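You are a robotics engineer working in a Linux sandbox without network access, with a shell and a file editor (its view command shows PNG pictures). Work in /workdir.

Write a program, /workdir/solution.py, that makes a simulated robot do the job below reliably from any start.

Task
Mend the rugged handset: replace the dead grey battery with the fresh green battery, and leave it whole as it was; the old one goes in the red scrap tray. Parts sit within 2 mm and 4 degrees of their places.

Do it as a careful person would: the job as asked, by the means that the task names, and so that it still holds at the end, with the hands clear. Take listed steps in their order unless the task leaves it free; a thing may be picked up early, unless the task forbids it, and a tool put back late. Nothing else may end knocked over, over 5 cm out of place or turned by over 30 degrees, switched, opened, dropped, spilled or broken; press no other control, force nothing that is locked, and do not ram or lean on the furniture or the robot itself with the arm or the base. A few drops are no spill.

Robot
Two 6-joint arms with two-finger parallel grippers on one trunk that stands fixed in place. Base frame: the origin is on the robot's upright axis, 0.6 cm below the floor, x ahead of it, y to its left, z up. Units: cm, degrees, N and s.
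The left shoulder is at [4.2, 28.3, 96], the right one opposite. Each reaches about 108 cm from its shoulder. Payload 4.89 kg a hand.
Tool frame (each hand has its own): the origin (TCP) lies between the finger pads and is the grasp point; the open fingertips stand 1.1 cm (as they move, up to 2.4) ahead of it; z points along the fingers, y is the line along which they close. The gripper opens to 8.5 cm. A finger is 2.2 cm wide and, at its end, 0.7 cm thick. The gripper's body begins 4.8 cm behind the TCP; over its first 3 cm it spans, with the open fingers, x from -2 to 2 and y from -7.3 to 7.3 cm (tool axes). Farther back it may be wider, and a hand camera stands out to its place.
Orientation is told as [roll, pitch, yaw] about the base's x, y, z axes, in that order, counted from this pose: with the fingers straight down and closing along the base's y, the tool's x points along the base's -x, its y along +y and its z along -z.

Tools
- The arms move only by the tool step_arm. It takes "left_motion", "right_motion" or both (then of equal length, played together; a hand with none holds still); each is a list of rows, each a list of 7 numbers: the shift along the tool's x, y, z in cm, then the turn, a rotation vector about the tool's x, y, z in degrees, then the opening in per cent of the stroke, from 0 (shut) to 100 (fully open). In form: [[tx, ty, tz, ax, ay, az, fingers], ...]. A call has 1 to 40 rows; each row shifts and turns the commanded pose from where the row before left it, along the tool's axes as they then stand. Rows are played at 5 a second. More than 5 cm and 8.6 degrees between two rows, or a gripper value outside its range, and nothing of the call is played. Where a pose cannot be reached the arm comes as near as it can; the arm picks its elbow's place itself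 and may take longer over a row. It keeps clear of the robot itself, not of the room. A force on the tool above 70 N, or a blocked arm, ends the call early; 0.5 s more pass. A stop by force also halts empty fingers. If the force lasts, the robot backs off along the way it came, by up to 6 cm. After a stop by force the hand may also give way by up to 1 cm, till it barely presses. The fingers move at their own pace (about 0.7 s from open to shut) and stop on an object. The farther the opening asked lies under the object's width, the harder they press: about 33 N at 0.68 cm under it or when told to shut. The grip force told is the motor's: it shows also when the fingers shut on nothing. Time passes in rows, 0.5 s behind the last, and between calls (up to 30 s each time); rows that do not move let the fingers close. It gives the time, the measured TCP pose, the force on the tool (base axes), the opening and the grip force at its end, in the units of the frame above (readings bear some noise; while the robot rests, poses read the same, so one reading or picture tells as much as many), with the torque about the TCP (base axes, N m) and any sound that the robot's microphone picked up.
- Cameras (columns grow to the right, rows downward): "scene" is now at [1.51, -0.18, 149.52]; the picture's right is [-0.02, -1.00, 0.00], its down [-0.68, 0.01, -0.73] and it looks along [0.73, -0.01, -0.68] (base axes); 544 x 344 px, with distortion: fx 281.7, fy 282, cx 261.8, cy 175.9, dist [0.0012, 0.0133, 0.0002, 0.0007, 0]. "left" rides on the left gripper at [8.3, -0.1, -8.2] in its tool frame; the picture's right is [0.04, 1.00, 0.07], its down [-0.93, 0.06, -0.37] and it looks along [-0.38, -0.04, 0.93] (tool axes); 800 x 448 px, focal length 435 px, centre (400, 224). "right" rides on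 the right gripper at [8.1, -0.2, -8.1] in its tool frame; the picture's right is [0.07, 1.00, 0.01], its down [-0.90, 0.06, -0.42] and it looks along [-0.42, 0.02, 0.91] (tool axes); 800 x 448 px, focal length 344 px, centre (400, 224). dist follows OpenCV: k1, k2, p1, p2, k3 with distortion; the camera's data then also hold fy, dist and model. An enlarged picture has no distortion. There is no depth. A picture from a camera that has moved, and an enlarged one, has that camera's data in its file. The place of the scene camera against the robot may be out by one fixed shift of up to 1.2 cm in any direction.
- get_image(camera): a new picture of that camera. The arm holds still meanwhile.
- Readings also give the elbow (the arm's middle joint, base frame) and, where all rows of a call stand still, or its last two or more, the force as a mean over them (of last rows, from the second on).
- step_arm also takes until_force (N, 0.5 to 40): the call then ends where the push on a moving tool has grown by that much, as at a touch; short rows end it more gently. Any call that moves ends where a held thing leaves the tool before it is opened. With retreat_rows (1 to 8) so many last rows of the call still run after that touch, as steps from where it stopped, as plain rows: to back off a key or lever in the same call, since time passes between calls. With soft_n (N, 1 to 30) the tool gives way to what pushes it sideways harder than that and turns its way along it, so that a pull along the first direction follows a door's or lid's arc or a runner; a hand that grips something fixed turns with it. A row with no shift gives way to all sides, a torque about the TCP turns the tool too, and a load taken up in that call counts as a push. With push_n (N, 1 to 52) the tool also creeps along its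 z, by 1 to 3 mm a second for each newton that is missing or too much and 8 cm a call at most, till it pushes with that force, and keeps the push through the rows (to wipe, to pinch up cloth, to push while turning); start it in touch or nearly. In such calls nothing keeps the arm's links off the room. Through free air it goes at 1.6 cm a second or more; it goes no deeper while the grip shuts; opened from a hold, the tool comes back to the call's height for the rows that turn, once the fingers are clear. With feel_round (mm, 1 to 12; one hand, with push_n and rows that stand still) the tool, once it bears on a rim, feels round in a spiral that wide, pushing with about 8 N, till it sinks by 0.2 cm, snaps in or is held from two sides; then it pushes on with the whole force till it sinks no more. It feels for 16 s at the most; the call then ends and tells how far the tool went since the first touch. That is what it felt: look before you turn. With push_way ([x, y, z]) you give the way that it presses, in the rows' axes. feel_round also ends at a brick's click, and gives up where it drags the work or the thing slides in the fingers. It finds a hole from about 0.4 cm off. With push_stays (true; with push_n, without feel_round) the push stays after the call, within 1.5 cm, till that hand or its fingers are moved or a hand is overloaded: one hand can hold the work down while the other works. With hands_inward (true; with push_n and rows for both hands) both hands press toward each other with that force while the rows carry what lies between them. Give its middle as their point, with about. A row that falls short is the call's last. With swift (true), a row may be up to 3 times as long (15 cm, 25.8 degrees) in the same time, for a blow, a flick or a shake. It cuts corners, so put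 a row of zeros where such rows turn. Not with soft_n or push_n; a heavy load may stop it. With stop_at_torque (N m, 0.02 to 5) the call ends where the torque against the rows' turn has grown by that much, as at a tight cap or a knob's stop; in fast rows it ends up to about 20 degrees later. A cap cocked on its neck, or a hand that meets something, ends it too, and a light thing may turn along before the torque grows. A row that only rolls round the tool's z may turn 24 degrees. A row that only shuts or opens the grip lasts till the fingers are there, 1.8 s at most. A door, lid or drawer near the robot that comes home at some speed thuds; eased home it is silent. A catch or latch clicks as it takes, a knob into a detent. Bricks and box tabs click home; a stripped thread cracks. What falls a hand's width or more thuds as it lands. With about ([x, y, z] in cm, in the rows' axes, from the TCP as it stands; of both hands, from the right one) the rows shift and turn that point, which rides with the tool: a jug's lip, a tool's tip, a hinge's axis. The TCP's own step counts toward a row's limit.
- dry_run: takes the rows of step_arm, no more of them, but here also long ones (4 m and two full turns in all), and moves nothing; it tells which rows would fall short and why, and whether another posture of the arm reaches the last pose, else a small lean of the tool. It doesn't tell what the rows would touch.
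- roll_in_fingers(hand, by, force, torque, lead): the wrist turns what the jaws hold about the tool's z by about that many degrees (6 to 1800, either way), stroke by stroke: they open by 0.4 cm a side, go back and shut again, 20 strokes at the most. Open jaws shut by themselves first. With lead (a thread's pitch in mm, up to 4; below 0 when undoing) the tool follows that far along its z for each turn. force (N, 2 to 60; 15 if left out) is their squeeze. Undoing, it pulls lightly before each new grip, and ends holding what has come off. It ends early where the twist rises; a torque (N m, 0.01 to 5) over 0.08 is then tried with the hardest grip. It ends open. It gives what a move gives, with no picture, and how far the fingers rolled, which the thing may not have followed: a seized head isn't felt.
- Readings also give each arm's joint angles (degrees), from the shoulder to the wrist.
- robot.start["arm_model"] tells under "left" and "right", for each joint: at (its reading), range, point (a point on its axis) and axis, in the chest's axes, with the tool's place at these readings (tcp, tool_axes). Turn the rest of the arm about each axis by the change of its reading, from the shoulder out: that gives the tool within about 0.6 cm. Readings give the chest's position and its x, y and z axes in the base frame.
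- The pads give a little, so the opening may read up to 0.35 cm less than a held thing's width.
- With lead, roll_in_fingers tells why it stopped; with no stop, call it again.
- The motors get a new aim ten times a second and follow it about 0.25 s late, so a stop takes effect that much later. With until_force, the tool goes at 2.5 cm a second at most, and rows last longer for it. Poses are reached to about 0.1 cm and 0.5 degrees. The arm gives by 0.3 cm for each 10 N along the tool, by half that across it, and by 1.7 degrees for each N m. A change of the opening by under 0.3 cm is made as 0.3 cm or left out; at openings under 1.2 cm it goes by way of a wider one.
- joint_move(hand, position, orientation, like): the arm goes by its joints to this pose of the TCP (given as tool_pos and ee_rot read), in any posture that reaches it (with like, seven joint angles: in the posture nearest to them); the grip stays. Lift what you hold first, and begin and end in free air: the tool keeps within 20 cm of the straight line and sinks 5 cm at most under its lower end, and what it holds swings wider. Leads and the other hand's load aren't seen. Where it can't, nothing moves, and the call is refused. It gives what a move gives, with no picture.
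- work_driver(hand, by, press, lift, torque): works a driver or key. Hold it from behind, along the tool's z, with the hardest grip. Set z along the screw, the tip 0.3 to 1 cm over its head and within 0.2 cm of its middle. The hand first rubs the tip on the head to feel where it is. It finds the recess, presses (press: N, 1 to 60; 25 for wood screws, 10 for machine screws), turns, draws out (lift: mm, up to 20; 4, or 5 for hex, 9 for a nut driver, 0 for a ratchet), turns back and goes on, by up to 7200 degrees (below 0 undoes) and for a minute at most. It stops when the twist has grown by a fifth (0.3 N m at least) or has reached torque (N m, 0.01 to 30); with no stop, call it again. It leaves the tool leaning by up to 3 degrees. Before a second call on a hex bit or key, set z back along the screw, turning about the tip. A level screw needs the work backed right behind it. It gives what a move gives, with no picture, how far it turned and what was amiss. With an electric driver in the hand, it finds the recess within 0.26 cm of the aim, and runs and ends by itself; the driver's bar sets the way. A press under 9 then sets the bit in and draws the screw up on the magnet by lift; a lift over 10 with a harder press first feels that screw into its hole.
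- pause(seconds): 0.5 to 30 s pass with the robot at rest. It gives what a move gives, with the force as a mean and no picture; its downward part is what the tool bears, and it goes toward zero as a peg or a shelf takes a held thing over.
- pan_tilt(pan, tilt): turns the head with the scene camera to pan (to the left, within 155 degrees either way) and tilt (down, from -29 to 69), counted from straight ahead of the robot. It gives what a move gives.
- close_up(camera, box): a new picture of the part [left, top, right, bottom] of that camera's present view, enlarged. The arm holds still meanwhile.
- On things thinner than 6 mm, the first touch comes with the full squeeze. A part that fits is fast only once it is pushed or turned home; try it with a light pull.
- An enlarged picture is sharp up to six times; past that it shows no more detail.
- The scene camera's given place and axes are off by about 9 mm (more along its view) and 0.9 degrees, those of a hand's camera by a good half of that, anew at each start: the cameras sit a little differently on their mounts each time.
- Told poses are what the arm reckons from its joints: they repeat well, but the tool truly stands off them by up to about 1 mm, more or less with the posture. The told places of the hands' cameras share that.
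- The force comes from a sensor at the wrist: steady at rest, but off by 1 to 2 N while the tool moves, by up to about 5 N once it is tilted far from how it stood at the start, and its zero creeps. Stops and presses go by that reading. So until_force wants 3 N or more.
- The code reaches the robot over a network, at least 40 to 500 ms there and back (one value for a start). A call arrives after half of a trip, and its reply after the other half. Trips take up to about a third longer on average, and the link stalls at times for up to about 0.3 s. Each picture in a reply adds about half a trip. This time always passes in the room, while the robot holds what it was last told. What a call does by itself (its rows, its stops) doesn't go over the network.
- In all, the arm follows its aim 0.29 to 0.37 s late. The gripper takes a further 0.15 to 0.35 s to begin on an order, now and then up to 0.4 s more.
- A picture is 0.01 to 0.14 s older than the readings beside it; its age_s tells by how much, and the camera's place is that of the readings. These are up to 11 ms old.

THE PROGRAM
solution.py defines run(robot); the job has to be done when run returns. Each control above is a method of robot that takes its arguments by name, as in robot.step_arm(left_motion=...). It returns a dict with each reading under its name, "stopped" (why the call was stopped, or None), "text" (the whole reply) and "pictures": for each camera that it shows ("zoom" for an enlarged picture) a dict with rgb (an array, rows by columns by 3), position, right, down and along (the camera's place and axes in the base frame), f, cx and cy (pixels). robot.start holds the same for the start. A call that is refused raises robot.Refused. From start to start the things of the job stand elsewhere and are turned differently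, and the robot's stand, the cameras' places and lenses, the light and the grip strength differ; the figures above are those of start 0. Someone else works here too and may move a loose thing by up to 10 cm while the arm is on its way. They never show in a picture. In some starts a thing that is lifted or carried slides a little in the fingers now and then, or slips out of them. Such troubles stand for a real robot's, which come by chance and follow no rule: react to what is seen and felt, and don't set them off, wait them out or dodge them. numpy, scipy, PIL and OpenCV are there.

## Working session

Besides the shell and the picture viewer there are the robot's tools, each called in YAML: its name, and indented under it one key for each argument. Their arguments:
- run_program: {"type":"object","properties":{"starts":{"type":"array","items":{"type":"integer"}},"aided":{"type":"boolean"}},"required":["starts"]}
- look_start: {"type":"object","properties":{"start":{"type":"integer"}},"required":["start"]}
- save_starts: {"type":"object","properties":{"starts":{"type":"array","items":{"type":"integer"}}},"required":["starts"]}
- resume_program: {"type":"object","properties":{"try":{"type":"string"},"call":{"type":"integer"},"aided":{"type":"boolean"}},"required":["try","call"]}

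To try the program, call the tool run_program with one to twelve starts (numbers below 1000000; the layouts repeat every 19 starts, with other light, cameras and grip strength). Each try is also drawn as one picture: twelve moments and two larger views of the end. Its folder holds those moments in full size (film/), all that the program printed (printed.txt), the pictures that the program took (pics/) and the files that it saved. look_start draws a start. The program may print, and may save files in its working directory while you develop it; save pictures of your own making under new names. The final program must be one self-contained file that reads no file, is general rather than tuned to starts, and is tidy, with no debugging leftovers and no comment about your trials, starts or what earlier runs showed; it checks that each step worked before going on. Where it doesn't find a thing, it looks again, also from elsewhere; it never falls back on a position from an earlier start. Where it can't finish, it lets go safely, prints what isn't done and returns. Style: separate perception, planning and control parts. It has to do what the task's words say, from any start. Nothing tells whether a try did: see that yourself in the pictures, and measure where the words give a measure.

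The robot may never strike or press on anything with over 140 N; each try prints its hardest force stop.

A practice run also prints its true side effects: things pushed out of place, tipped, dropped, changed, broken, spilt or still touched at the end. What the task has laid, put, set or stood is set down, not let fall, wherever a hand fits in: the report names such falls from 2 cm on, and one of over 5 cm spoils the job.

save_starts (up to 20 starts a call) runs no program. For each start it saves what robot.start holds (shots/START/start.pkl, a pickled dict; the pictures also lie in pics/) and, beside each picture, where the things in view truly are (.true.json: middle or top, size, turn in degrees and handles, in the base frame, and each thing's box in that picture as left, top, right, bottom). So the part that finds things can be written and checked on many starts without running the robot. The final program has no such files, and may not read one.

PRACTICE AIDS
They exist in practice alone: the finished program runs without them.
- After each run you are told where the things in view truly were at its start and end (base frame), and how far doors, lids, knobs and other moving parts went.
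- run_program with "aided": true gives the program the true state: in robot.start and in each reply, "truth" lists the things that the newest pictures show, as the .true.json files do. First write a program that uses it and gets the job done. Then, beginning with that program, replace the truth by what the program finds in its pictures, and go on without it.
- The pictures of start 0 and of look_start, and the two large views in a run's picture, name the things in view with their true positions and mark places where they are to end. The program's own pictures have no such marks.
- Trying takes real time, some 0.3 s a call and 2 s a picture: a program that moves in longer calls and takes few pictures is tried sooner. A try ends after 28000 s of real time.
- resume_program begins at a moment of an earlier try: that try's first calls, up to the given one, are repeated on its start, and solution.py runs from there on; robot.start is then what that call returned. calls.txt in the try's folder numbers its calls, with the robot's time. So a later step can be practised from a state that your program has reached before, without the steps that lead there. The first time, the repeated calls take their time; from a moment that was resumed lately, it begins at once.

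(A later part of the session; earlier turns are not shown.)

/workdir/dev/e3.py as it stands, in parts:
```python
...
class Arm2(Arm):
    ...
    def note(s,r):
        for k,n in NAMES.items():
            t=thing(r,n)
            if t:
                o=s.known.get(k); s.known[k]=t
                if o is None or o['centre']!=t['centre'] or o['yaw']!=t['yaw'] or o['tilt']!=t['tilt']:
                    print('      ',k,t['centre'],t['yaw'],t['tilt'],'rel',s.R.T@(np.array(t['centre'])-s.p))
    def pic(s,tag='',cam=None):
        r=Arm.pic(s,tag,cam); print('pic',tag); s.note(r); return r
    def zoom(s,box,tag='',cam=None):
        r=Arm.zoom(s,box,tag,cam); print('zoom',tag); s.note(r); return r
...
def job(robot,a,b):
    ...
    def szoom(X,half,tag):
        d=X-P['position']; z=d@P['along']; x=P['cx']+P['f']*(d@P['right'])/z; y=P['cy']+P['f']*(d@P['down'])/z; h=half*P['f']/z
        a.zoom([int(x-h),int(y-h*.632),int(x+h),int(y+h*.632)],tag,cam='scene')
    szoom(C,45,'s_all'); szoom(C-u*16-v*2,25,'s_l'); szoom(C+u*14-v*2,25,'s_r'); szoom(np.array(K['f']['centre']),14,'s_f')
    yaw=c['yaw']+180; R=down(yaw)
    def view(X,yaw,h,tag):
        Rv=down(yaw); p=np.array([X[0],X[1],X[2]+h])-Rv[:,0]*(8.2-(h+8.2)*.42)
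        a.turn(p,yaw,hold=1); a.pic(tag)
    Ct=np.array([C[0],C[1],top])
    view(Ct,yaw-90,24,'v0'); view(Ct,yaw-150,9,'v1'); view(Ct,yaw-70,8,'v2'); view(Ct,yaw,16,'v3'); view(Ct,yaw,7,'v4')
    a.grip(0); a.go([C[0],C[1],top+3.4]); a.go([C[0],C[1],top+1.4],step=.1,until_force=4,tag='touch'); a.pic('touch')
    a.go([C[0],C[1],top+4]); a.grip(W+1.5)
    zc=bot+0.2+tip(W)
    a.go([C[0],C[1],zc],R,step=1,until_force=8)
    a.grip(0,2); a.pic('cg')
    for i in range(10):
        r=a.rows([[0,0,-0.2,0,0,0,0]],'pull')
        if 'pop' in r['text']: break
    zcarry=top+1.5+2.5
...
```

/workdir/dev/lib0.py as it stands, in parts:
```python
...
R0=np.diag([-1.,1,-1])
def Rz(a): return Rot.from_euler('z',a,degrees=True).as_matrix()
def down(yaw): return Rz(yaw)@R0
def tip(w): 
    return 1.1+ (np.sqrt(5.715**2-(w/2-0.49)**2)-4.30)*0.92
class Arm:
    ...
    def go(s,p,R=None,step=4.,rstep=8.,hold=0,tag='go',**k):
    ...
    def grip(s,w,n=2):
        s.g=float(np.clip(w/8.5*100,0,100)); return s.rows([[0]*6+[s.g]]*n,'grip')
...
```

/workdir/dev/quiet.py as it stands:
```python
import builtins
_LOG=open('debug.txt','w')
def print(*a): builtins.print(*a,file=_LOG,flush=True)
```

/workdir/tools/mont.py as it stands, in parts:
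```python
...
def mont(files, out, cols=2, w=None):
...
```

run_program:
  starts: [3,4,5,6,7,8,9,10,11,12,13,14]
  aided: true

```text
start 3: the program ran to its end; ended at 163 s after 103 calls; force stops 0; side effects: none; picture: runs/006_start3/film.png
truly, at the start (base frame, cm): fresh green battery middle [89.5, 9.2, 74.2], turned 26.0 degrees; yellow battery cover middle [73.1, -0.3, 77.7], turned -148.0 degrees; cell tray top [56.0, -9.5, 74.1], turned -162.0 degrees; red scrap tray middle [56.0, -9.5, 75.0], turned -162.0 degrees; leaflet middle [88.0, -24.5, 87.2], turned -151.0 degrees
truly, at the end (base frame, cm): fresh green battery middle [74.1, 0.4, 77.6], turned -148.0 degrees; yellow battery cover middle [73.1, -0.3, 77.7], turned -148.0 degrees; dead grey battery middle [56.1, -9.5, 74.6], turned -162.0 degrees; cell tray top [56.0, -9.5, 74.1], turned -162.0 degrees; red scrap tray middle [56.0, -9.5, 75.0], turned -162.0 degrees; leaflet middle [88.0, -24.5, 87.2], turned -151.0 degrees; blue lead middle [104.6, 31.0, 74.1]

start 4: the program ran to its end; ended at 143 s after 104 calls; force stops 0; side effects: none; picture: runs/006_start4/film.png
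truly, at the start (base frame, cm): fresh green battery middle [51.6, -1.1, 75.1], turned 29.0 degrees; yellow battery cover middle [42.4, 5.1, 78.4], turned -89.0 degrees; cell tray top [40.4, -16.4, 75.0], turned -94.0 degrees; leaflet middle [70.6, 10.6, 88.5], turned -95.0 degrees; blue plug middle [52.5, 37.4, 75.3], turned -122.0 degrees; blue plug middle [43.7, 44.7, 75.3], turned -88.0 degrees; red scrap tray middle [40.4, -16.4, 75.9], turned -94.0 degrees; white plug middle [48.3, 52.4, 75.2], turned -89.0 degrees; blue lead middle [37.4, 39.3, 74.9]; white plug middle [48.3, 57.2, 75.2], turned -89.0 degrees
truly, at the end (base frame, cm): fresh green battery middle [42.4, 6.3, 78.3], turned -89.0 degrees; yellow battery cover middle [42.4, 5.1, 78.4], turned -89.0 degrees; dead grey battery middle [40.4, -16.3, 75.5], turned -94.0 degrees; cell tray top [40.4, -16.4, 75.0], turned -94.0 degrees; red scrap tray middle [40.4, -16.4, 75.9], turned -94.0 degrees; leaflet middle [70.6, 10.6, 88.5], turned -95.0 degrees; blue plug middle [52.5, 37.4, 75.3], turned -122.0 degrees; blue lead middle [37.4, 39.3, 74.9]; blue plug middle [43.7, 44.7, 75.3], turned -88.0 degrees

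start 5: the program ran to its end; ended at 136 s after 104 calls; force stops 0; side effects: none; picture: runs/006_start5/film.png
truly, at the start (base frame, cm): fresh green battery middle [63.5, 18.7, 74.8], turned 125.0 degrees; yellow battery cover middle [64.8, 1.8, 78.3], turned -104.0 degrees; cell tray top [56.5, -17.8, 74.7], turned -93.0 degrees; red scrap tray middle [56.5, -17.8, 75.5], turned -93.0 degrees; blue plug middle [75.5, 36.0, 74.9], turned -98.0 degrees; blue lead middle [70.6, 43.5, 74.6]; leaflet middle [89.6, 0.2, 87.9], turned -99.0 degrees
truly, at the end (base frame, cm): yellow battery cover middle [64.8, 1.8, 78.3], turned -104.0 degrees; dead grey battery middle [56.5, -17.8, 75.2], turned -93.0 degrees; cell tray top [56.5, -17.8, 74.7], turned -93.0 degrees; leaflet middle [89.6, 0.2, 87.9], turned -99.0 degrees; red scrap tray middle [56.5, -17.8, 75.5], turned -93.0 degrees; blue plug middle [75.5, 36.0, 74.9], turned -98.0 degrees; blue lead middle [70.6, 43.5, 74.6]; blue plug middle [84.8, 39.4, 74.9], turned -83.0 degrees

start 6: the program ran to its end; ended at 179 s after 110 calls; force stops 0; side effects: none; picture: runs/006_start6/film.png
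truly, at the start (base frame, cm): fresh green battery middle [67.9, 17.8, 73.6], turned 15.0 degrees; yellow battery cover middle [64.2, 1.5, 77.0], turned -84.0 degrees; cell tray top [66.1, -17.3, 73.5], turned -70.0 degrees; blue plug middle [64.2, 37.7, 73.8], turned -148.0 degrees; blue plug middle [68.7, 40.5, 73.8], turned -101.0 degrees; blue lead middle [55.9, 40.3, 73.5]; white plug middle [63.1, 47.0, 73.6], turned -99.0 degrees; red scrap tray middle [66.1, -17.3, 74.4], turned -70.0 degrees; white lead middle [51.5, 45.2, 73.4]; white plug middle [57.9, 53.4, 73.6], turned -57.0 degrees; leaflet middle [86.5, 9.1, 85.5], turned -75.0 degrees
truly, at the end (base frame, cm): yellow battery cover middle [64.2, 1.5, 77.0], turned -84.0 degrees; dead grey battery middle [66.0, -17.2, 74.0], turned -70.0 degrees; cell tray top [66.1, -17.3, 73.5], turned -70.0 degrees; leaflet middle [86.5, 9.1, 85.5], turned -75.0 degrees; red scrap tray middle [66.1, -17.3, 74.4], turned -70.0 degrees; blue plug middle [64.2, 37.7, 73.8], turned -148.0 degrees; blue plug middle [68.7, 40.5, 73.8], turned -101.0 degrees; blue lead middle [55.9, 40.3, 73.5]

start 7: the program ran to its end; ended at 142 s after 109 calls; force stops 0; side effects: none; picture: runs/006_start7/film.png
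truly, at the start (base frame, cm): fresh green battery middle [36.0, -17.3, 75.2], turned 87.0 degrees; yellow battery cover middle [44.5, -7.2, 78.5], turned -89.0 degrees; cell tray top [40.8, -26.6, 75.1], turned -79.0 degrees; leaflet middle [68.5, -4.3, 87.5], turned -77.0 degrees; blue plug middle [54.2, 26.9, 75.4], turned -123.0 degrees; blue plug middle [54.5, 31.5, 75.4], turned -106.0 degrees; red scrap tray middle [40.8, -26.6, 76.0], turned -79.0 degrees; blue lead middle [42.5, 31.9, 74.9]
truly, at the end (base frame, cm): fresh green battery middle [44.7, -6.2, 79.4], turned -89.0 degrees; yellow battery cover middle [44.7, -7.2, 79.4], turned -89.0 degrees; dead grey battery middle [44.6, -6.0, 78.4], turned -88.0 degrees; cell tray top [40.8, -26.6, 75.1], turned -79.0 degrees; leaflet middle [68.5, -4.3, 87.5], turned -77.0 degrees; red scrap tray middle [40.8, -26.6, 76.0], turned -79.0 degrees; blue plug middle [54.2, 26.9, 75.4], turned -123.0 degrees; blue lead middle [42.5, 31.9, 74.9]; blue plug middle [54.5, 31.5, 75.4], turned -106.0 degrees

start 8: the program ran to its end; ended at 142 s after 101 calls; force stops 0; side effects: none; picture: runs/006_start8/film.png
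truly, at the start (base frame, cm): fresh green battery middle [33.1, 14.3, 75.3], turned -74.0 degrees; yellow battery cover middle [49.3, 7.4, 78.6], turned -80.0 degrees; cell tray top [49.9, -14.4, 75.2], turned -91.0 degrees; red scrap tray middle [49.9, -14.4, 76.1], turned -91.0 degrees; blue plug middle [54.1, 44.2, 75.5], turned -51.0 degrees; blue plug middle [46.6, 48.6, 75.5], turned -133.0 degrees; blue lead middle [40.4, 41.9, 75.0]; white plug middle [45.3, 57.6, 75.3], turned -85.0 degrees; leaflet middle [71.0, 7.5, 87.2], turned -97.0 degrees; white plug middle [41.4, 59.5, 75.3], turned -62.0 degrees; white lead middle [34.6, 52.9, 75.0]
truly, at the end (base frame, cm): fresh green battery middle [49.2, 8.5, 78.4], turned -80.0 degrees; yellow battery cover middle [49.3, 7.4, 78.6], turned -80.0 degrees; dead grey battery middle [50.0, -14.4, 75.7], turned -91.0 degrees; cell tray top [49.9, -14.4, 75.2], turned -91.0 degrees; leaflet middle [71.0, 7.5, 87.2], turned -97.0 degrees; red scrap tray middle [49.9, -14.4, 76.1], turned -91.0 degrees; blue lead middle [40.4, 41.9, 75.0]; blue plug middle [54.1, 44.2, 75.5], turned -51.0 degrees; blue plug middle [46.6, 48.6, 75.5], turned -133.0 degrees

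start 9: the program ran to its end; ended at 107 s after 72 calls; force stops 0; side effects: none; picture: runs/006_start9/film.png
truly, at the start (base frame, cm): fresh green battery middle [46.0, 15.9, 75.4], turned 161.0 degrees; yellow battery cover middle [56.2, -10.3, 78.7], turned -97.0 degrees; cell tray top [53.6, -29.3, 75.3], turned -78.0 degrees; red scrap tray middle [53.6, -29.3, 76.2], turned -78.0 degrees; blue lead middle [54.5, 23.5, 75.2]; blue plug middle [66.7, 24.5, 75.6], turned -97.0 degrees; blue plug middle [66.1, 26.0, 75.6], turned -98.0 degrees; white lead middle [61.9, 34.1, 75.2]; leaflet middle [76.8, -7.9, 88.1], turned -90.0 degrees; white plug middle [72.5, 34.7, 75.5], turned -64.0 degrees; white plug middle [70.7, 40.7, 75.5], turned -30.0 degrees
truly, at the end (base frame, cm): fresh green battery middle [45.6, 15.3, 75.4], turned 159.0 degrees; yellow battery cover middle [46.4, -12.1, 75.5], turned -97.0 degrees; dead grey battery middle [53.6, -29.2, 75.8], turned -78.0 degrees; cell tray top [53.6, -29.3, 75.3], turned -78.0 degrees; leaflet middle [76.8, -7.9, 88.1], turned -90.0 degrees; red scrap tray middle [53.6, -29.3, 76.2], turned -78.0 degrees; blue lead middle [54.5, 23.5, 75.2]; blue plug middle [66.7, 24.5, 75.6], turned -97.0 degrees; blue plug middle [66.1, 26.0, 75.6], turned -98.0 degrees

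start 10: the program ran to its end; ended at 87 s after 71 calls; force stops 0; side effects: none; picture: runs/006_start10/film.png
truly, at the start (base frame, cm): fresh green battery middle [53.5, 26.1, 74.4], turned -59.0 degrees; yellow battery cover middle [58.3, -4.3, 77.6], turned -86.0 degrees; cell tray top [58.5, -25.3, 74.3], turned -71.0 degrees; red scrap tray middle [58.5, -25.3, 75.2], turned -71.0 degrees; leaflet middle [79.4, 3.1, 88.3], turned -84.0 degrees; blue plug middle [59.8, 28.2, 74.6], turned -116.0 degrees; blue lead middle [48.8, 33.6, 74.2]; blue plug middle [61.7, 36.6, 74.6], turned -86.0 degrees; white plug middle [61.6, 38.8, 74.5], turned -100.0 degrees; white lead middle [49.6, 40.1, 74.2]
truly, at the end (base frame, cm): fresh green battery middle [56.0, 9.8, 74.4], turned -74.0 degrees; yellow battery cover middle [49.0, -8.0, 74.5], turned -86.0 degrees; dead grey battery middle [60.1, -24.9, 74.8], turned -71.0 degrees; cell tray top [58.5, -25.3, 74.3], turned -71.0 degrees; leaflet middle [79.4, 3.1, 88.3], turned -84.0 degrees; red scrap tray middle [58.5, -25.3, 75.2], turned -71.0 degrees; blue plug middle [59.8, 28.2, 74.6], turned -116.0 degrees; blue lead middle [48.8, 33.6, 74.2]; white lead middle [49.6, 40.1, 74.2]

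start 11: the program ran to its end; ended at 147 s after 103 calls; force stops 0; side effects: none; picture: runs/006_start11/film.png
truly, at the start (base frame, cm): fresh green battery middle [76.3, 6.2, 75.4], turned 94.0 degrees; yellow battery cover middle [62.2, 6.0, 78.9], turned -131.0 degrees; cell tray top [49.6, -6.2, 75.3], turned -137.0 degrees; red scrap tray middle [49.6, -6.2, 76.2], turned -137.0 degrees; blue lead middle [77.2, 37.4, 75.1]; blue plug middle [85.4, 28.4, 75.6], turned -95.0 degrees; leaflet middle [88.1, -8.4, 89.0], turned -129.0 degrees; blue plug middle [87.5, 35.0, 75.6], turned 178.0 degrees
truly, at the end (base frame, cm): fresh green battery middle [63.1, 6.9, 78.8], turned -131.0 degrees; yellow battery cover middle [62.2, 6.0, 78.9], turned -131.0 degrees; dead grey battery middle [49.7, -6.2, 75.8], turned -137.0 degrees; cell tray top [49.6, -6.2, 75.3], turned -137.0 degrees; red scrap tray middle [49.6, -6.2, 76.2], turned -137.0 degrees; leaflet middle [88.1, -8.4, 89.0], turned -129.0 degrees; blue plug middle [85.4, 28.4, 75.6], turned -95.0 degrees; blue lead middle [77.2, 37.4, 75.1]; blue plug middle [87.5, 35.0, 75.6], turned 178.0 degrees

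start 12: the program ran to its end; ended at 100 s after 71 calls; force stops 0; side effects: none; picture: runs/006_start12/film.png
truly, at the start (base frame, cm): fresh green battery middle [51.1, 16.2, 74.8], turned -17.0 degrees; yellow battery cover middle [65.2, 3.4, 78.1], turned -75.0 degrees; cell tray top [66.4, -17.8, 74.7], turned -81.0 degrees; blue plug middle [58.9, 34.8, 75.0], turned -30.0 degrees; blue plug middle [60.9, 41.9, 75.0], turned -88.0 degrees; blue lead middle [49.6, 33.6, 74.5]; white plug middle [61.8, 50.8, 74.8], turned -31.0 degrees; leaflet middle [86.9, 16.0, 87.2], turned -84.0 degrees; white lead middle [49.9, 47.8, 74.5]; red scrap tray middle [66.4, -17.8, 75.6], turned -81.0 degrees; white plug middle [55.6, 55.2, 74.8], turned -86.0 degrees
truly, at the end (base frame, cm): fresh green battery middle [51.1, 16.4, 74.8], turned -17.0 degrees; yellow battery cover middle [56.8, -1.9, 74.9], turned -75.0 degrees; dead grey battery middle [66.4, -17.8, 75.2], turned -81.0 degrees; cell tray top [66.4, -17.8, 74.7], turned -81.0 degrees; red scrap tray middle [66.4, -17.8, 75.6], turned -81.0 degrees; leaflet middle [86.9, 16.0, 87.2], turned -84.0 degrees; blue plug middle [58.9, 34.8, 75.0], turned -30.0 degrees; blue lead middle [49.6, 33.6, 74.5]

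start 13: the program ran to its end; ended at 139 s after 109 calls; force stops 0; side effects: none; picture: runs/006_start13/film.png
truly, at the start (base frame, cm): fresh green battery middle [64.5, -11.4, 74.2], turned 63.0 degrees; yellow battery cover middle [57.5, -3.9, 77.5], turned -100.0 degrees; cell tray top [50.7, -23.4, 74.1], turned -110.0 degrees; blue lead middle [61.8, 29.7, 73.9]; blue plug middle [70.9, 28.5, 74.3], turned -42.0 degrees; leaflet middle [80.9, -7.6, 87.0], turned -99.0 degrees; blue plug middle [75.5, 35.4, 74.3], turned -80.0 degrees; red scrap tray middle [50.7, -23.4, 74.9], turned -110.0 degrees; white plug middle [71.7, 41.5, 74.2], turned -100.0 degrees; white lead middle [61.3, 45.7, 73.9]; white plug middle [72.5, 46.3, 74.2], turned -100.0 degrees
truly, at the end (base frame, cm): fresh green battery middle [57.7, -2.7, 77.4], turned -101.0 degrees; yellow battery cover middle [57.5, -3.9, 77.5], turned -100.0 degrees; dead grey battery middle [50.6, -23.4, 74.5], turned -110.0 degrees; cell tray top [50.7, -23.4, 74.1], turned -110.0 degrees; leaflet middle [80.9, -7.6, 87.0], turned -99.0 degrees; red scrap tray middle [50.7, -23.4, 74.9], turned -110.0 degrees; blue lead middle [61.8, 29.7, 73.9]; blue plug middle [70.9, 28.5, 74.3], turned -42.0 degrees; blue plug middle [75.5, 35.4, 74.3], turned -80.0 degrees

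start 14: the program ran to its end; ended at 169 s after 104 calls; force stops 0; side effects: none; picture: runs/006_start14/film.png
truly, at the start (base frame, cm): fresh green battery middle [67.8, 11.6, 74.8], turned -93.0 degrees; yellow battery cover middle [61.7, -1.4, 78.2], turned -146.0 degrees; cell tray top [45.9, -11.1, 74.7], turned -139.0 degrees; leaflet middle [78.3, -23.1, 88.6], turned -150.0 degrees; red scrap tray middle [45.9, -11.1, 75.6], turned -139.0 degrees; blue lead middle [92.6, 28.0, 74.6]; blue plug middle [91.5, 12.7, 75.0], turned -175.0 degrees
truly, at the end (base frame, cm): fresh green battery middle [62.7, -0.8, 78.0], turned -146.0 degrees; yellow battery cover middle [61.7, -1.4, 78.2], turned -146.0 degrees; dead grey battery middle [45.9, -11.1, 75.2], turned -139.0 degrees; cell tray top [45.9, -11.1, 74.7], turned -139.0 degrees; red scrap tray middle [45.9, -11.1, 75.6], turned -139.0 degrees; leaflet middle [78.3, -23.1, 88.6], turned -150.0 degrees; blue plug middle [91.5, 12.7, 75.0], turned -175.0 degrees; blue lead middle [92.6, 28.0, 74.6]; blue plug middle [99.3, 21.4, 75.0], turned 155.0 degrees
```

```bash
cd /workdir; for s in 7 9 10 12; do echo == $s; grep -B5 -A2 "left the tool" runs/006_start$s/debug.txt | sed -E 's/err \[[^]]*\] //; s/T \[[^]]*\] //' | cut -c1-170; done; echo; for d in runs/006_*; do echo $d $(grep -B1 "pop" $d/debug.txt | head -1 | sed -E 's/.*F \[[^,]*,[^,]*,([^]]*)\].* w (.*) \[.*/pop>\1 w \2/') $(grep "^push" $d/debug.txt | tail -2 | sed -E 's/.*F \[[^,]*,[^,]*,([^]]*)\].*(\[.*)/push \1 \2/') ; done; grep -E "^ +d " runs/006_start10/debug.txt
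```

```text
== 7
go 57.5 [44.51, -6.02, 82.37] [0.1, 0.0, 91.0] F [0.2, 0.4, -0.3] w 5.3 0.2 []
go 59.6 [44.56, -6.03, 80.37] [0.1, 0.1, 90.9] F [-0.1, 0.1, -0.2] w 5.3 0.1 []
grip 61.3 [44.55, -6.03, 80.38] [0.1, 0.1, 90.9] F [0.4, 0.7, 0.1] w 4.05 35.3 []
       d [44.6, -5.9, 78.4] -88.0 0 rel [-0.133 -0.055  1.98 ]
pic dg
go 63.0 [44.53, -6.05, 83.06] [0.1, 0.1, 90.9] F [0.2, 0.2, -0.9] w 0.0 21.5 ['stopped in row 3 (left hand): the held thing left the tool; ']
       d [44.5, -5.9, 78.4] -89.0 0 rel [-0.159  0.02   4.66 ]
pic dh
== 9
pic f1
go 97.2 [45.97, 15.99, 77.72] [-0.1, 0.0, -18.9] F [-0.9, -0.5, 0.1] w 5.88 0.2 []
grip 99.0 [45.96, 15.98, 77.73] [0.1, -0.1, -18.9] F [-1.2, 0.0, 2.6] w 3.89 33.8 []
       f [46.0, 16.0, 75.4] 161.0 0 rel [-0.027  0.028  2.33 ]
pic fg
go 101.1 [45.95, 15.99, 82.18] [0.1, -0.1, -18.9] F [-0.6, -0.5, 0.3] w 0.0 25.4 ['stopped in row 5 (left hand): the held thing left the tool; ']
       f [45.6, 15.3, 75.4] 159.0 0 rel [ 0.119 -0.778  6.778]
pic fh
== 10
       d [58.5, -25.3, 79.6] -71.0 3 rel [-0.022 -0.03   2.51 ]
pic dt
go 61.8 [58.45, -25.31, 82.12] [0.0, 0.4, 109.1] F [0.3, -0.1, -0.2] w 3.85 37.1 []
go 64.1 [58.46, -25.31, 77.97] [0.0, 0.4, 109.1] F [0.2, 0.2, 0.3] w 3.85 37.1 []
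       d [58.5, -25.2, 75.4] -71.0 3 rel [-0.109 -0.074  2.569]
go 66.2 [58.57, -25.3, 77.67] [-0.3, 0.3, 109.2] F [0.2, -0.5, 1.4] w 1.18 2.5 ['stopped in row 8 (left hand): the held thing left the tool; ']
       d [59.6, -25.0, 74.8] -71.0 0 rel [ 0.04  -1.056  2.876]
grip 68.3 [58.62, -25.31, 77.67] [-0.1, 0.2, 109.2] F [0.1, 0.0, 0.3] w 5.07 0.1 []
--
       f [53.4, 26.1, 74.4] -59.0 0 rel [-0.059 -0.026  1.87 ]
pic fg
go 81.7 [53.35, 26.05, 81.78] [0.0, 0.5, 120.9] F [0.1, 0.0, -0.3] w 3.85 39.0 []
       f [53.4, 26.1, 79.6] -59.0 0 rel [-0.036 -0.069  2.18 ]
pic fh
go 84.5 [56.76, 5.49, 81.91] [0.1, 0.0, 102.1] F [0.1, 0.0, 0.0] w 0.0 30.5 ['stopped in row 11 (left hand): the held thing left the tool;']
       f [56.0, 9.8, 74.4] -74.0 0 rel [-4.374 -0.173  7.51 ]
   j7 123.68701419165711 [23.3, 31.1, 0.0, 100.9, 131.9, 89.9, 125.4]
== 12
pic f1
go 91.0 [51.98, 14.56, 77.1] [-0.2, 0.1, 159.1] F [-0.5, -0.2, 1.1] w 5.95 0.0 ['stopped in row 7 (left hand): the force on the tool changed ']
grip 92.9 [52.01, 14.46, 77.58] [0.3, 0.0, 159.1] F [-3.5, -1.3, 13.7] w 0.0 33.2 []
       f [51.1, 16.4, 74.8] -17.0 0 rel [-1.542 -1.502  2.772]
pic fg
go 94.5 [52.01, 14.55, 79.6] [0.1, 0.1, 159.1] F [-0.1, 0.3, 0.3] w 0.0 32.5 ['stopped in row 3 (left hand): the held thing left the tool; ']
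pic fh
go 97.7 [65.04, 1.92, 82.75] [0.0, -0.1, 101.0] F [-0.1, 0.4, -0.2] w 0.0 32.8 []

runs/006_start10 pop> -10.7 w 5.4 39.0
runs/006_start11 pop> -15.1 w 5.92 27.2 push 16.8 [] push 20.8 ['heard: snap']
runs/006_start12 pop> -8.9 w 5.61 43.1
runs/006_start13 pop> -6.2 w 5.58 30.8 push 12.5 [] push 14.7 ['heard: snap']
runs/006_start14 pop> -17.7 w 5.59 36.0 push 20.9 [] push 23.8 ['heard: snap']
runs/006_start3 pop> -10.7 w 5.81 41.9 push 12.2 [] push 13.9 ['heard: snap']
runs/006_start4 pop> -14.6 w 5.52 27.6 push 15.5 [] push 18.9 ['heard: snap']
runs/006_start5 pop> -11.7 w 5.96 29.8 push 20.7 [] push 23.8 ['heard: snap']
runs/006_start6 pop> -11.1 w 5.67 43.4 push 12.7 [] push 15.9 ['heard: snap']
runs/006_start7 c [44.5, -7.2, 78.6] -89.0 0 rel [0.019 0.028 1.5 ] push 36.4 [] push 30.2 []
runs/006_start8 pop> -12.0 w 5.49 41.3 push 15.4 [] push 19.2 ['heard: snap']
runs/006_start9 pop> -17.4 w 5.44 33.6
       d [58.2, -3.2, 77.5] -86.0 0 rel [-1.144  0.043  4.678]
       d [58.2, -3.2, 80.0] -86.0 0 rel [-0.063 -0.014  2.09 ]
       d [58.5, -25.3, 79.6] -71.0 3 rel [-0.022 -0.03   2.51 ]
       d [58.5, -25.2, 75.4] -71.0 3 rel [-0.109 -0.074  2.569]
       d [59.6, -25.0, 74.8] -71.0 0 rel [ 0.04  -1.056  2.876]
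       d [60.1, -24.9, 74.8] -71.0 0 rel [ 0.09  -1.528  2.873]
```

```bash
cd /workdir; cat > tools/data.py <<'EOF'
import pickle,glob,re,numpy as np
def logs(pat='runs/00[5-7]_start*/log_left.pkl'):
    for f in sorted(glob.glob(pat),key=lambda f:int(re.search(r'start(\d+)',f).group(1))):
        yield int(re.search(r'start(\d+)',f).group(1)), pickle.load(open(f,'rb'))
def get(L,tag):
    r=[e for e in L if e[0]==tag]
    return r[-1] if r else None
def tr(e,name):
    for t in e[3] or []:
        if name in t['name']: return t
EOF
python3 - <<'EOF'
import sys; sys.path.insert(0,'tools')
from data import *; from mont import mont; import cv2
ims=[]
for s,L in logs():
    e=get(L,'f1'); im=e[2]['rgb'][:,:,::-1][100:448,230:570].copy(); cv2.putText(im,str(s),(5,20),0,.7,(255,255,255),2); ims.append(im)
    e=get(L,'dg'); ims.append(e[2]['rgb'][:,:,::-1][100:448,230:570].copy())
mont(ims,'tmp/m.png',8,240)
EOF
```

```text
(no output)
```

View /workdir/tmp/m.png

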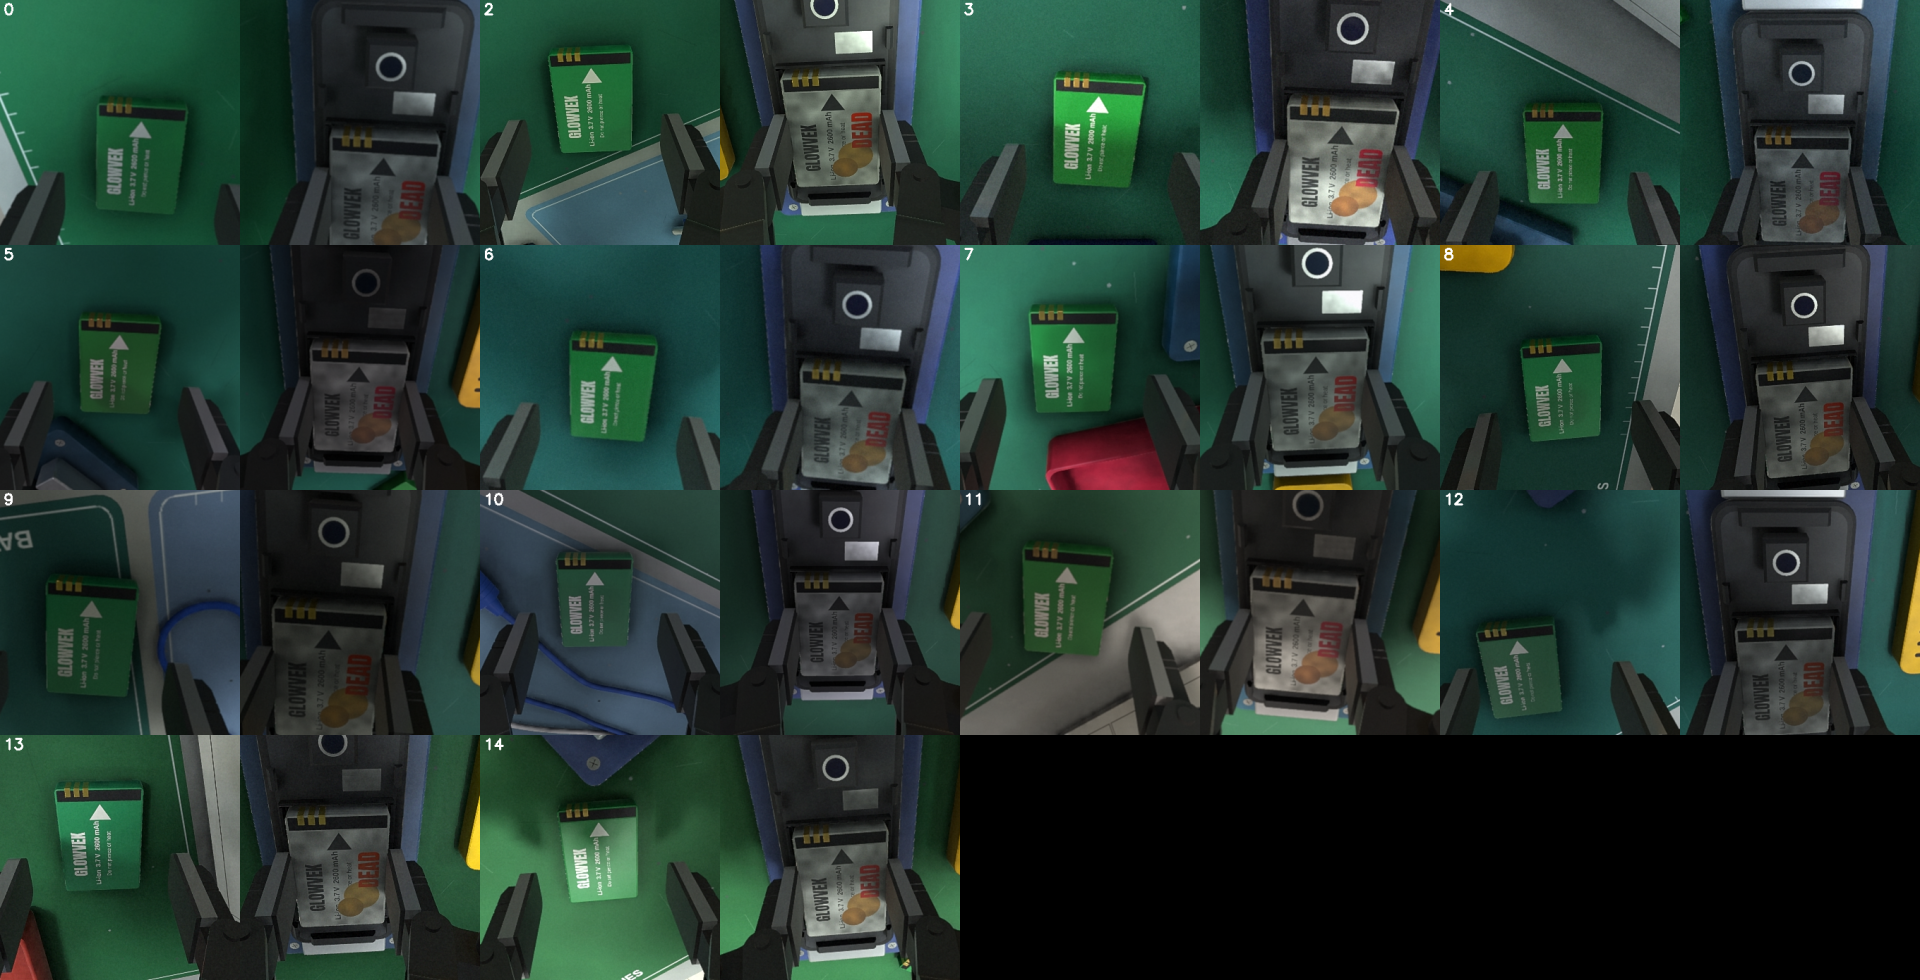

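```bash
cd /workdir; cat > tools/slides.py <<'EOF'
import sys,re,os
for d in sys.argv[1:]:
    f=d+'/debug.txt' if os.path.exists(d+'/debug.txt') else d+'/printed.txt'
    held=False; out=[]; cur=None
    for l in open(f):
        m=re.search(r' w ([\d.]+) ([\d.]+) ',l)
        if m:
            h=float(m.group(1))>3 and float(m.group(2))>15
            if h and not held: out.append('\n    w%s'%m.group(1))
            held=h
            if 'left the tool' in l: out.append('LOST')
        m=re.match(r' +([cfd]) \[.*\] (\S+) (\S+) rel \[(.*)\]',l)
        if m and held:
            v=list(map(float,m.group(4).split()))
            if abs(v[0])<.8 and abs(v[1])<.8 and v[2]<3: out.append('%s(%.1f,%.2f,%s)'%(m.group(1),v[0],v[2],m.group(3)))
    print(d,' '.join(out))
EOF
python3 tools/slides.py runs/005_* runs/006_*; grep -E "^ +f |pic f" runs/006_start12/debug.txt;  grep -B3 -A1 -E "pic f0|pic f1" runs/006_start12/debug.txt | cut -c1-250
```

```text
runs/005_start0 
    w5.17 c(-0.0,1.59,0) c(-0.0,1.59,0) c(-0.0,1.64,0) c(-0.0,1.66,0) c(-0.0,1.59,0) 
    w3.67 d(-0.1,2.00,0) d(-0.0,2.11,13) d(-0.0,2.09,13) d(-0.1,2.10,13) d(-0.2,2.05,13) 
    w3.67 f(0.1,1.93,1) LOST
runs/005_start2 
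    w5.84 c(-0.1,1.46,0) c(-0.0,1.48,0) c(0.0,1.48,0) c(0.0,1.50,0) c(-0.0,1.51,0) 
    w4.2 d(-0.0,2.01,0) d(-0.1,2.25,1) d(-0.1,2.25,1) d(-0.1,2.20,0) 
    w4.17 f(-0.0,2.00,0) f(-0.0,2.01,0) f(0.0,1.97,0) f(0.0,2.05,0) f(0.1,2.02,0) f(-0.0,2.02,0) 
    w5.84 c(-0.0,1.67,0) c(0.0,1.68,0) c(-0.0,1.68,0) c(-0.0,1.65,0) c(0.0,1.69,0) c(0.1,1.65,0)
runs/006_start10 
    w5.4 c(-0.0,1.56,0) c(0.1,1.58,0) c(0.0,2.13,0) c(0.0,2.09,0) c(0.0,2.07,0) 
    w3.85 d(-0.1,2.09,0) d(-0.0,2.51,3) d(-0.1,2.57,3) LOST 
    w3.85 f(-0.1,1.87,0) f(-0.0,2.18,0) LOST
runs/006_start11 
    w5.92 c(-0.1,1.44,0) c(-0.1,1.44,0) c(-0.1,1.54,0) c(-0.1,1.52,0) c(-0.1,1.44,0) c(-0.1,1.51,0) 
    w4.24 d(-0.2,2.03,0) d(-0.2,1.99,0) d(-0.2,1.99,1) d(-0.1,1.99,0) d(-0.1,1.96,0) d(-0.1,1.99,0) 
    w4.24 f(0.0,1.99,0) f(-0.0,2.00,0) f(0.0,1.95,0) f(0.0,1.95,0) 
    w5.92 c(0.0,1.55,0) c(0.0,1.51,0) c(0.0,1.47,0) c(0.1,1.49,0) c(0.1,1.47,0) c(0.1,1.56,0) c(-0.0,1.56,0) c(0.1,1.55,0)
runs/006_start12 
    w5.61 c(0.0,1.51,0) c(-0.0,1.52,0) c(-0.0,1.60,0) c(-0.0,2.11,0) c(-0.0,2.13,0) 
    w4.01 d(-0.1,1.98,0) d(-0.0,1.95,0) d(0.0,1.97,0) d(0.0,2.01,0) d(0.0,1.94,0) LOST
runs/006_start13 
    w5.58 c(0.0,1.62,0) c(0.0,1.56,0) c(-0.0,1.58,0) c(0.1,1.59,0) c(-0.0,1.61,0) 
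    w3.94 d(-0.1,2.06,0) d(0.0,2.10,0) d(-0.1,2.10,0) d(0.0,2.08,0) d(0.0,2.16,0) 
    w3.94 f(0.0,1.97,0) f(0.1,1.92,0) f(0.1,2.02,1) f(0.1,1.96,1) f(0.2,1.97,1) f(0.1,1.93,1) f(0.1,1.95,1) 
    w5.58 c(-0.0,1.71,0) c(-0.0,1.76,0) c(-0.1,1.73,0) c(0.0,1.73,0) c(0.0,1.74,0) c(-0.0,1.72,0) c(-0.1,1.71,0)
runs/006_start14 
    w5.59 c(-0.1,1.60,0) c(-0.0,1.58,0) c(-0.0,1.59,0) c(0.0,1.59,0) c(-0.0,1.61,0) c(-0.0,1.62,0) 
    w4.0 d(-0.1,2.09,0) d(-0.1,2.13,0) d(-0.1,2.03,0) d(-0.1,2.05,0) d(-0.0,2.09,0) d(-0.0,2.09,0) 
    w4.0 f(-0.1,1.98,0) f(-0.1,2.02,0) f(-0.1,2.00,0) f(-0.1,2.02,0) 
    w5.59 c(-0.1,1.57,0) c(-0.0,1.89,1) c(-0.1,1.94,1) c(-0.1,1.97,1) c(-0.0,1.92,0) c(-0.1,1.92,0) c(-0.1,1.99,0) c(-0.0,2.01,0) c(-0.0,1.91,0)
runs/006_start3 
    w5.81 c(0.0,1.47,0) c(0.0,1.53,0) c(-0.0,1.50,0) c(-0.0,1.51,0) c(-0.0,1.44,0) 
    w4.16 d(-0.1,2.00,0) d(-0.1,2.10,0) d(-0.1,2.08,0) d(-0.1,2.07,0) d(-0.1,2.00,0) d(-0.1,2.07,0) 
    w4.16 f(-0.1,1.93,0) f(-0.0,1.90,0) f(-0.1,1.89,0) f(0.0,1.92,0) f(0.0,1.87,0) f(0.1,1.85,0) 
    w5.81 c(0.0,1.44,0) c(0.0,1.39,0) c(0.0,1.45,0) c(0.1,1.45,0) c(0.1,1.43,0)
runs/006_start4 
    w5.52 c(0.0,1.59,0) c(0.1,1.63,0) c(0.1,1.59,0) c(0.1,1.58,0) c(0.1,1.56,0) 
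    w3.96 d(-0.0,2.05,0) d(-0.0,2.04,0) d(-0.0,2.07,0) d(-0.1,2.02,0) 
    w3.96 f(0.0,2.02,0) f(-0.1,1.97,0) f(-0.1,1.97,0) f(-0.0,1.98,0) f(-0.1,1.97,0) 
    w5.52 c(0.1,1.73,0) c(0.1,1.64,0) c(0.0,1.74,0) c(0.1,1.74,0) c(0.0,1.72,0) c(0.1,1.70,0)
runs/006_start5 
    w5.96 c(-0.1,1.44,0) c(-0.1,1.46,0) c(-0.1,1.43,0) c(-0.1,1.41,0) c(-0.1,1.48,0) 
    w4.24 d(-0.1,1.86,0) d(-0.1,1.90,0) d(-0.2,1.90,0) d(-0.1,1.94,0) d(-0.1,1.89,0) 
    w4.24 f(0.1,1.85,0) f(0.1,1.96,0) f(0.1,1.90,0) f(0.1,1.89,0) 
    w5.96 c(-0.1,1.47,0) c(-0.0,1.55,0) c(-0.0,1.51,0) c(-0.1,1.57,0) c(-0.1,1.51,0)
runs/006_start6 
    w5.67 c(-0.1,1.56,0) c(0.0,1.59,0) c(-0.0,1.59,0) c(-0.0,1.57,0) c(-0.0,1.57,0) c(-0.1,1.54,0) 
    w4.05 d(-0.1,1.99,0) d(-0.1,2.04,0) d(-0.1,2.01,0) d(-0.1,2.05,0) 
    w4.05 f(-0.0,1.85,0) f(-0.0,1.86,0) f(-0.0,1.96,0) f(-0.1,1.90,0) f(-0.0,1.84,0) f(-0.0,1.90,0) f(-0.0,1.86,0) f(-0.0,1.87,0) 
    w5.67 c(0.0,1.68,0) c(0.0,1.68,0) c(0.1,1.67,0) c(0.1,1.67,0) c(0.1,1.68,0) c(0.1,1.66,0)
runs/006_start7 
    w5.64 c(0.0,1.50,0) c(-0.0,1.55,0) c(0.0,1.54,0) c(-0.0,1.53,0) c(-0.1,1.61,0) c(-0.1,1.60,0) 
    w4.05 d(-0.1,1.98,0) LOST 
    w4.01 f(-0.1,1.87,0) f(-0.2,1.90,0) f(-0.1,1.86,0) f(-0.1,1.84,0) f(-0.1,1.81,0) f(-0.1,1.83,0) d(-0.2,2.83,0) 
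    w5.64 c(0.2,1.54,0) c(0.1,1.52,0) c(0.2,1.52,0) c(0.1,1.50,0) c(0.1,1.50,0) c(0.2,1.50,0) c(0.1,1.51,0) c(0.2,1.50,0) c(0.1,1.32,0)
runs/006_start8 
    w5.49 c(-0.0,1.64,0) c(-0.0,1.66,0) c(-0.0,1.65,0) c(0.0,1.61,0) c(-0.0,1.65,0) 
    w3.93 d(-0.1,2.12,0) d(-0.1,2.15,0) d(-0.1,2.14,0) d(-0.1,2.04,0) d(-0.1,2.07,0) d(-0.1,2.10,0) 
    w3.93 f(0.0,1.98,0) f(0.0,1.94,0) f(-0.0,1.93,0) f(0.0,1.94,0) f(0.0,1.94,0) f(0.0,1.99,0) 
    w5.49 c(-0.0,1.70,0) c(0.0,1.65,0) c(-0.0,1.62,0) c(-0.0,1.66,0) c(-0.0,1.63,0)
runs/006_start9 
    w5.44 c(0.0,1.59,0) c(0.0,1.59,0) c(0.1,2.32,0) c(0.1,2.30,0) c(0.1,2.30,0) 
    w3.89 d(0.0,2.18,0) d(-0.1,2.18,0) d(-0.0,2.21,0) d(-0.0,2.13,0) d(-0.0,2.15,0) d(-0.1,2.15,0) 
    w3.89 f(-0.0,2.33,0) LOST
       f [51.1, 16.2, 74.8] -17.0 0 rel [ 11.761 -14.93   28.131]
pic f0
pic f1
       f [51.1, 16.4, 74.8] -17.0 0 rel [-1.542 -1.502  2.772]
pic fg
pic fh
pic f4
pic tray
go 85.0 [52.22, 14.47, 86.85] [0.0, 0.3, 159.2] err [ 0.85 -1.65  0.05] F [-0.3, 0.3, 0.4] T [-0.05, -0.07, 0.0] w 5.17 0.1 ['left hand out of reach, approached as far as the arm can: ro']
   j7 177.83897670008412 [16.4, 16.9, 0.0, 114.0, 131.2, 90.0, 175.5]
pic f0
grip 87.0 [52.23, 14.44, 86.85] [-0.1, 0.2, 159.1] err [ 0.86 -1.68  0.05] F [-0.4, 0.3, 0.5] T [-0.05, -0.08, 0.0] w 5.95 0.2 []
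go 88.2 [52.0, 14.54, 79.29] [-0.1, 0.1, 159.1] err [ 0.9  -1.66 -0.01] F [-0.2, 0.0, -0.1] T [-0.02, -0.05, 0.02] w 5.95 0.0 []
pic f1
go 91.0 [51.98, 14.56, 77.1] [-0.2, 0.1, 159.1] err [ 0.88 -1.64 -0.  ] F [-0.5, -0.2, 1.1] T [0.02, -0.05, 0.02] w 5.95 0.0 ['stopped in row 7 (left hand): the force on the tool changed ']
```

```bash
cd /workdir; python3 - <<'EOF'
s=open('dev/e3.py').read()
head=s[:s.index("    a.grip(0); a.go([C[0],C[1],top+3.4])")]
body='''    def aim(X,yaw,pitch,dist,tag,half=None):
        Rv=down(yaw)@Rot.from_euler('y',pitch,degrees=True).as_matrix()
        p=np.array(X)-Rv@(np.array([8.2,0,-8.2])+dist*np.array([-.4,0,.917]))
        a.go([*a.cp[:2],max(a.cp[2],top+9)]); a.go([p[0],p[1],max(p[2],top+9)],Rv); a.go(p,Rv,hold=2,step=2)
        Q=a.pic(tag)['pictures']['left']
        if half:
            d=X-Q['position']; z=d@Q['along']; x=Q['cx']+Q['f']*(d@Q['right'])/z; y=Q['cy']+Q['f']*(d@Q['down'])/z; h=half*Q['f']/z
            a.zoom([int(x-h),int(y-h*.56),int(x+h),int(y+h*.56)],tag+'z')
    def underside(tag):
        p=a.cp.copy(); Rr=a.cR.copy()
        a.go([50,10,108],down(0),step=3)
        a.go([48,5,112],Rz(-40)@Rot.from_euler('x',-115,degrees=True).as_matrix()@R0,hold=2); a.note(a.pic('x',cam='scene'))
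        szoom(a.cp+a.cR[:,2]*2,11,tag)
        a.go([50,10,108],down(0),step=3); a.go([p[0],p[1],95],Rr); a.go(p,Rr)
    aim(Ct,yaw-90,23,18,'ctop',11)
    aim(Ct-[0,0,2],yaw-90,-42,27,'cside',12)
    a.go(a.cp+[0,0,10]); a.go([C[0],C[1],top+8],R)
    a.grip(0); a.go([C[0],C[1],top+3.4]); a.go([C[0],C[1],top+1.4],step=.1,until_force=4,tag='touch'); a.pic('touch')
    a.go([C[0],C[1],top+4]); a.grip(W+1.5)
    zc=bot+0.12+tip(W)
    a.go([C[0],C[1],zc],R,step=1,until_force=8)
    a.grip(0,2); a.pic('cg')
    a.go(a.cp+[0,0,2],step=.2)
    zcarry=top+4
    a.go([*a.cp[:2],zcarry],step=1); a.go([*a.cp[:2],95]); underside('cunder')
    S=C-v*10-u*12
    a.go([S[0],S[1],zcarry],R,step=2)
    a.go([S[0],S[1],z0+1],R,step=.3,until_force=5)
    a.grip(8.5); a.go([S[0],S[1],zcarry+2])
    B=C-u*1.15*s; Bt=np.array([B[0],B[1],bot+.95*s])
    aim(Bt,yaw-90,23,15,'dtop',4.5)
    aim(Ct-[0,0,1],yaw-90,-42,27,'dside',7.5)
    a.go(a.cp+[0,0,10]); a.go([B[0],B[1],top+8],R); a.grip(4*s+.7); a.go([B[0],B[1],top+3],R)
    a.go([B[0],B[1],bot+1],R,step=.1,until_force=4,tag='touch notch'); a.go(a.cp+[0,0,.2])
    a.grip(0,2); a.pic('dg')
    a.go([B[0],B[1],zcarry],step=1); a.go([*a.cp[:2],95]); underside('dunder')
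    T=np.array(K['t']['centre']); a.go([T[0],T[1],zcarry],step=3)
    a.go([T[0],T[1],z0+2],step=.3,until_force=5); a.grip(5.5); a.go(a.cp+[0,0,10]); a.grip(8.5)
    aim(Ct-[0,0,1.2],yaw-90,23,17,'baytop',7.5)
    aim(Ct-[0,0,1],yaw-90,-42,27,'bayside',7.5)
    a.go(a.cp+[0,0,10]); Q=C-v*10+u*2; a.go([Q[0],Q[1],z0+5],R)
    for w in (8.5,7.5,6.5,5.5,4.5,3.5,2,0):
        a.grip(w); a.go([Q[0],Q[1],z0+.3],step=.1,until_force=4,tag='touch mat'); a.go([Q[0],Q[1],z0+3.3])
    a.go(a.cp+[0,0,10]); a.grip(8.5)
    f=K['f']; F=np.array(f['centre'])
    aim(F+[0,0,.47],f['yaw']+90,23,15,'ftop',4.5); a.go([F[0],F[1],top+8],down(f['yaw']+180)); a.grip(5.2);  a.go([F[0],F[1],z0+4])
    a.go([F[0],F[1],z0+1],step=.1,until_force=4,tag='touch'); a.go(a.cp+[0,0,.2]); a.grip(0); a.go([*a.cp[:2],95]); underside('funder')
'''
open('dev/e4.py','w').write(head+body)
EOF
cat dev/quiet.py dev/lib0.py dev/e4.py > solution.py
```

```text
(no output)
```

run_program:
  starts: [6]
  aided: true

```text
start 6: the program crashed; ended at 189 s after 100 calls; force stops 0; side effects: none; picture: runs/007_start6/film.png
truly, at the start (base frame, cm): fresh green battery middle [67.9, 17.8, 73.6], turned 15.0 degrees; yellow battery cover middle [64.2, 1.5, 77.0], turned -84.0 degrees; cell tray top [66.1, -17.3, 73.5], turned -70.0 degrees; blue plug middle [64.2, 37.7, 73.8], turned -148.0 degrees; blue plug middle [68.7, 40.5, 73.8], turned -101.0 degrees; blue lead middle [55.9, 40.3, 73.5]; white plug middle [63.1, 47.0, 73.6], turned -99.0 degrees; red scrap tray middle [66.1, -17.3, 74.4], turned -70.0 degrees; white lead middle [51.5, 45.2, 73.4]; white plug middle [57.9, 53.4, 73.6], turned -57.0 degrees; leaflet middle [86.5, 9.1, 85.5], turned -75.0 degrees
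truly, at the end (base frame, cm): fresh green battery middle [67.9, 17.8, 73.6], turned 15.0 degrees; yellow battery cover middle [52.9, 12.4, 73.8], turned -84.0 degrees; dead grey battery middle [65.9, -17.2, 74.0], turned -84.0 degrees; cell tray top [66.1, -17.3, 73.5], turned -70.0 degrees; red scrap tray middle [66.1, -17.3, 74.4], turned -70.0 degrees; leaflet middle [86.5, 9.1, 85.5], turned -75.0 degrees; blue lead middle [55.9, 40.3, 73.5]
Traceback (most recent call last):
  File "solution.py", line 89, in run
    try: job(robot,a,b)
         ~~~^^^^^^^^^^^
  File "solution.py", line 149, in job
    a.grip(w); a.go([Q[0],Q[1],z0+.3],step=.1,until_force=4,tag='touch mat'); a.go([Q[0],Q[1],z0+3.3])
               ~~~~^^^^^^^^^^^^^^^^^^^^^^^^^^^^^^^^^^^^^^^^^^^^^^^^^^^^^^^^^
  File "solution.py", line 43, in go
    return s.rows(rows,tag,**k)
           ~~~~~~^^^^^^^^^^^^^^
  File "solution.py", line 27, in rows
    s.last=s.r.step_arm(**{s.h+'_motion':[list(map(float,r)) for r in rows]},**k)
           ~~~~~~~~~~~~^^^^^^^^^^^^^^^^^^^^^^^^^^^^^^^^^^^^^^^^^^^^^^^^^^^^^^^^^^
Refused: the rows must be a list of 1 to 40 entries
```

```bash
cd /workdir; d=$(ls -d runs/* | tail -1); mv $d runs/geo_start6; grep -E "^touch|reach" runs/geo_start6/debug.txt | sed -E 's/err \[[^]]*\] //; s/T \[[^]]*\] //' | cut -c1-130; python3 - <<'EOF'
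import sys; sys.path.insert(0,'tools')
from data import *; from mont import mont; import cv2
L=pickle.load(open('runs/geo_start6/log_left.pkl','rb'))
mont([get(L,t)[2]['rgb'][:,:,::-1] for t in 'ctopz csidez dsidez baysidez baytopz dtopz cunder dunder funder'.split()],'tmp/m.png',3,660)
EOF
```

```text
touch 55.8 [64.14, 1.44, 79.96] [0.1, 0.0, 96.0] F [0.4, 0.0, 1.3] w 0.0 34.2 ['stopped in row 15 (left hand): the force on the to
touch notch 129.8 [63.99, 2.61, 78.46] [0.0, 0.0, 96.0] F [-0.2, -0.2, 0.5] w 4.71 0.1 ['stopped in row 24 (left hand): the force Traceback (most recent call last):
  File "<stdin>", line 4, in <module>
TypeError: 'NoneType' object is not subscriptable
```

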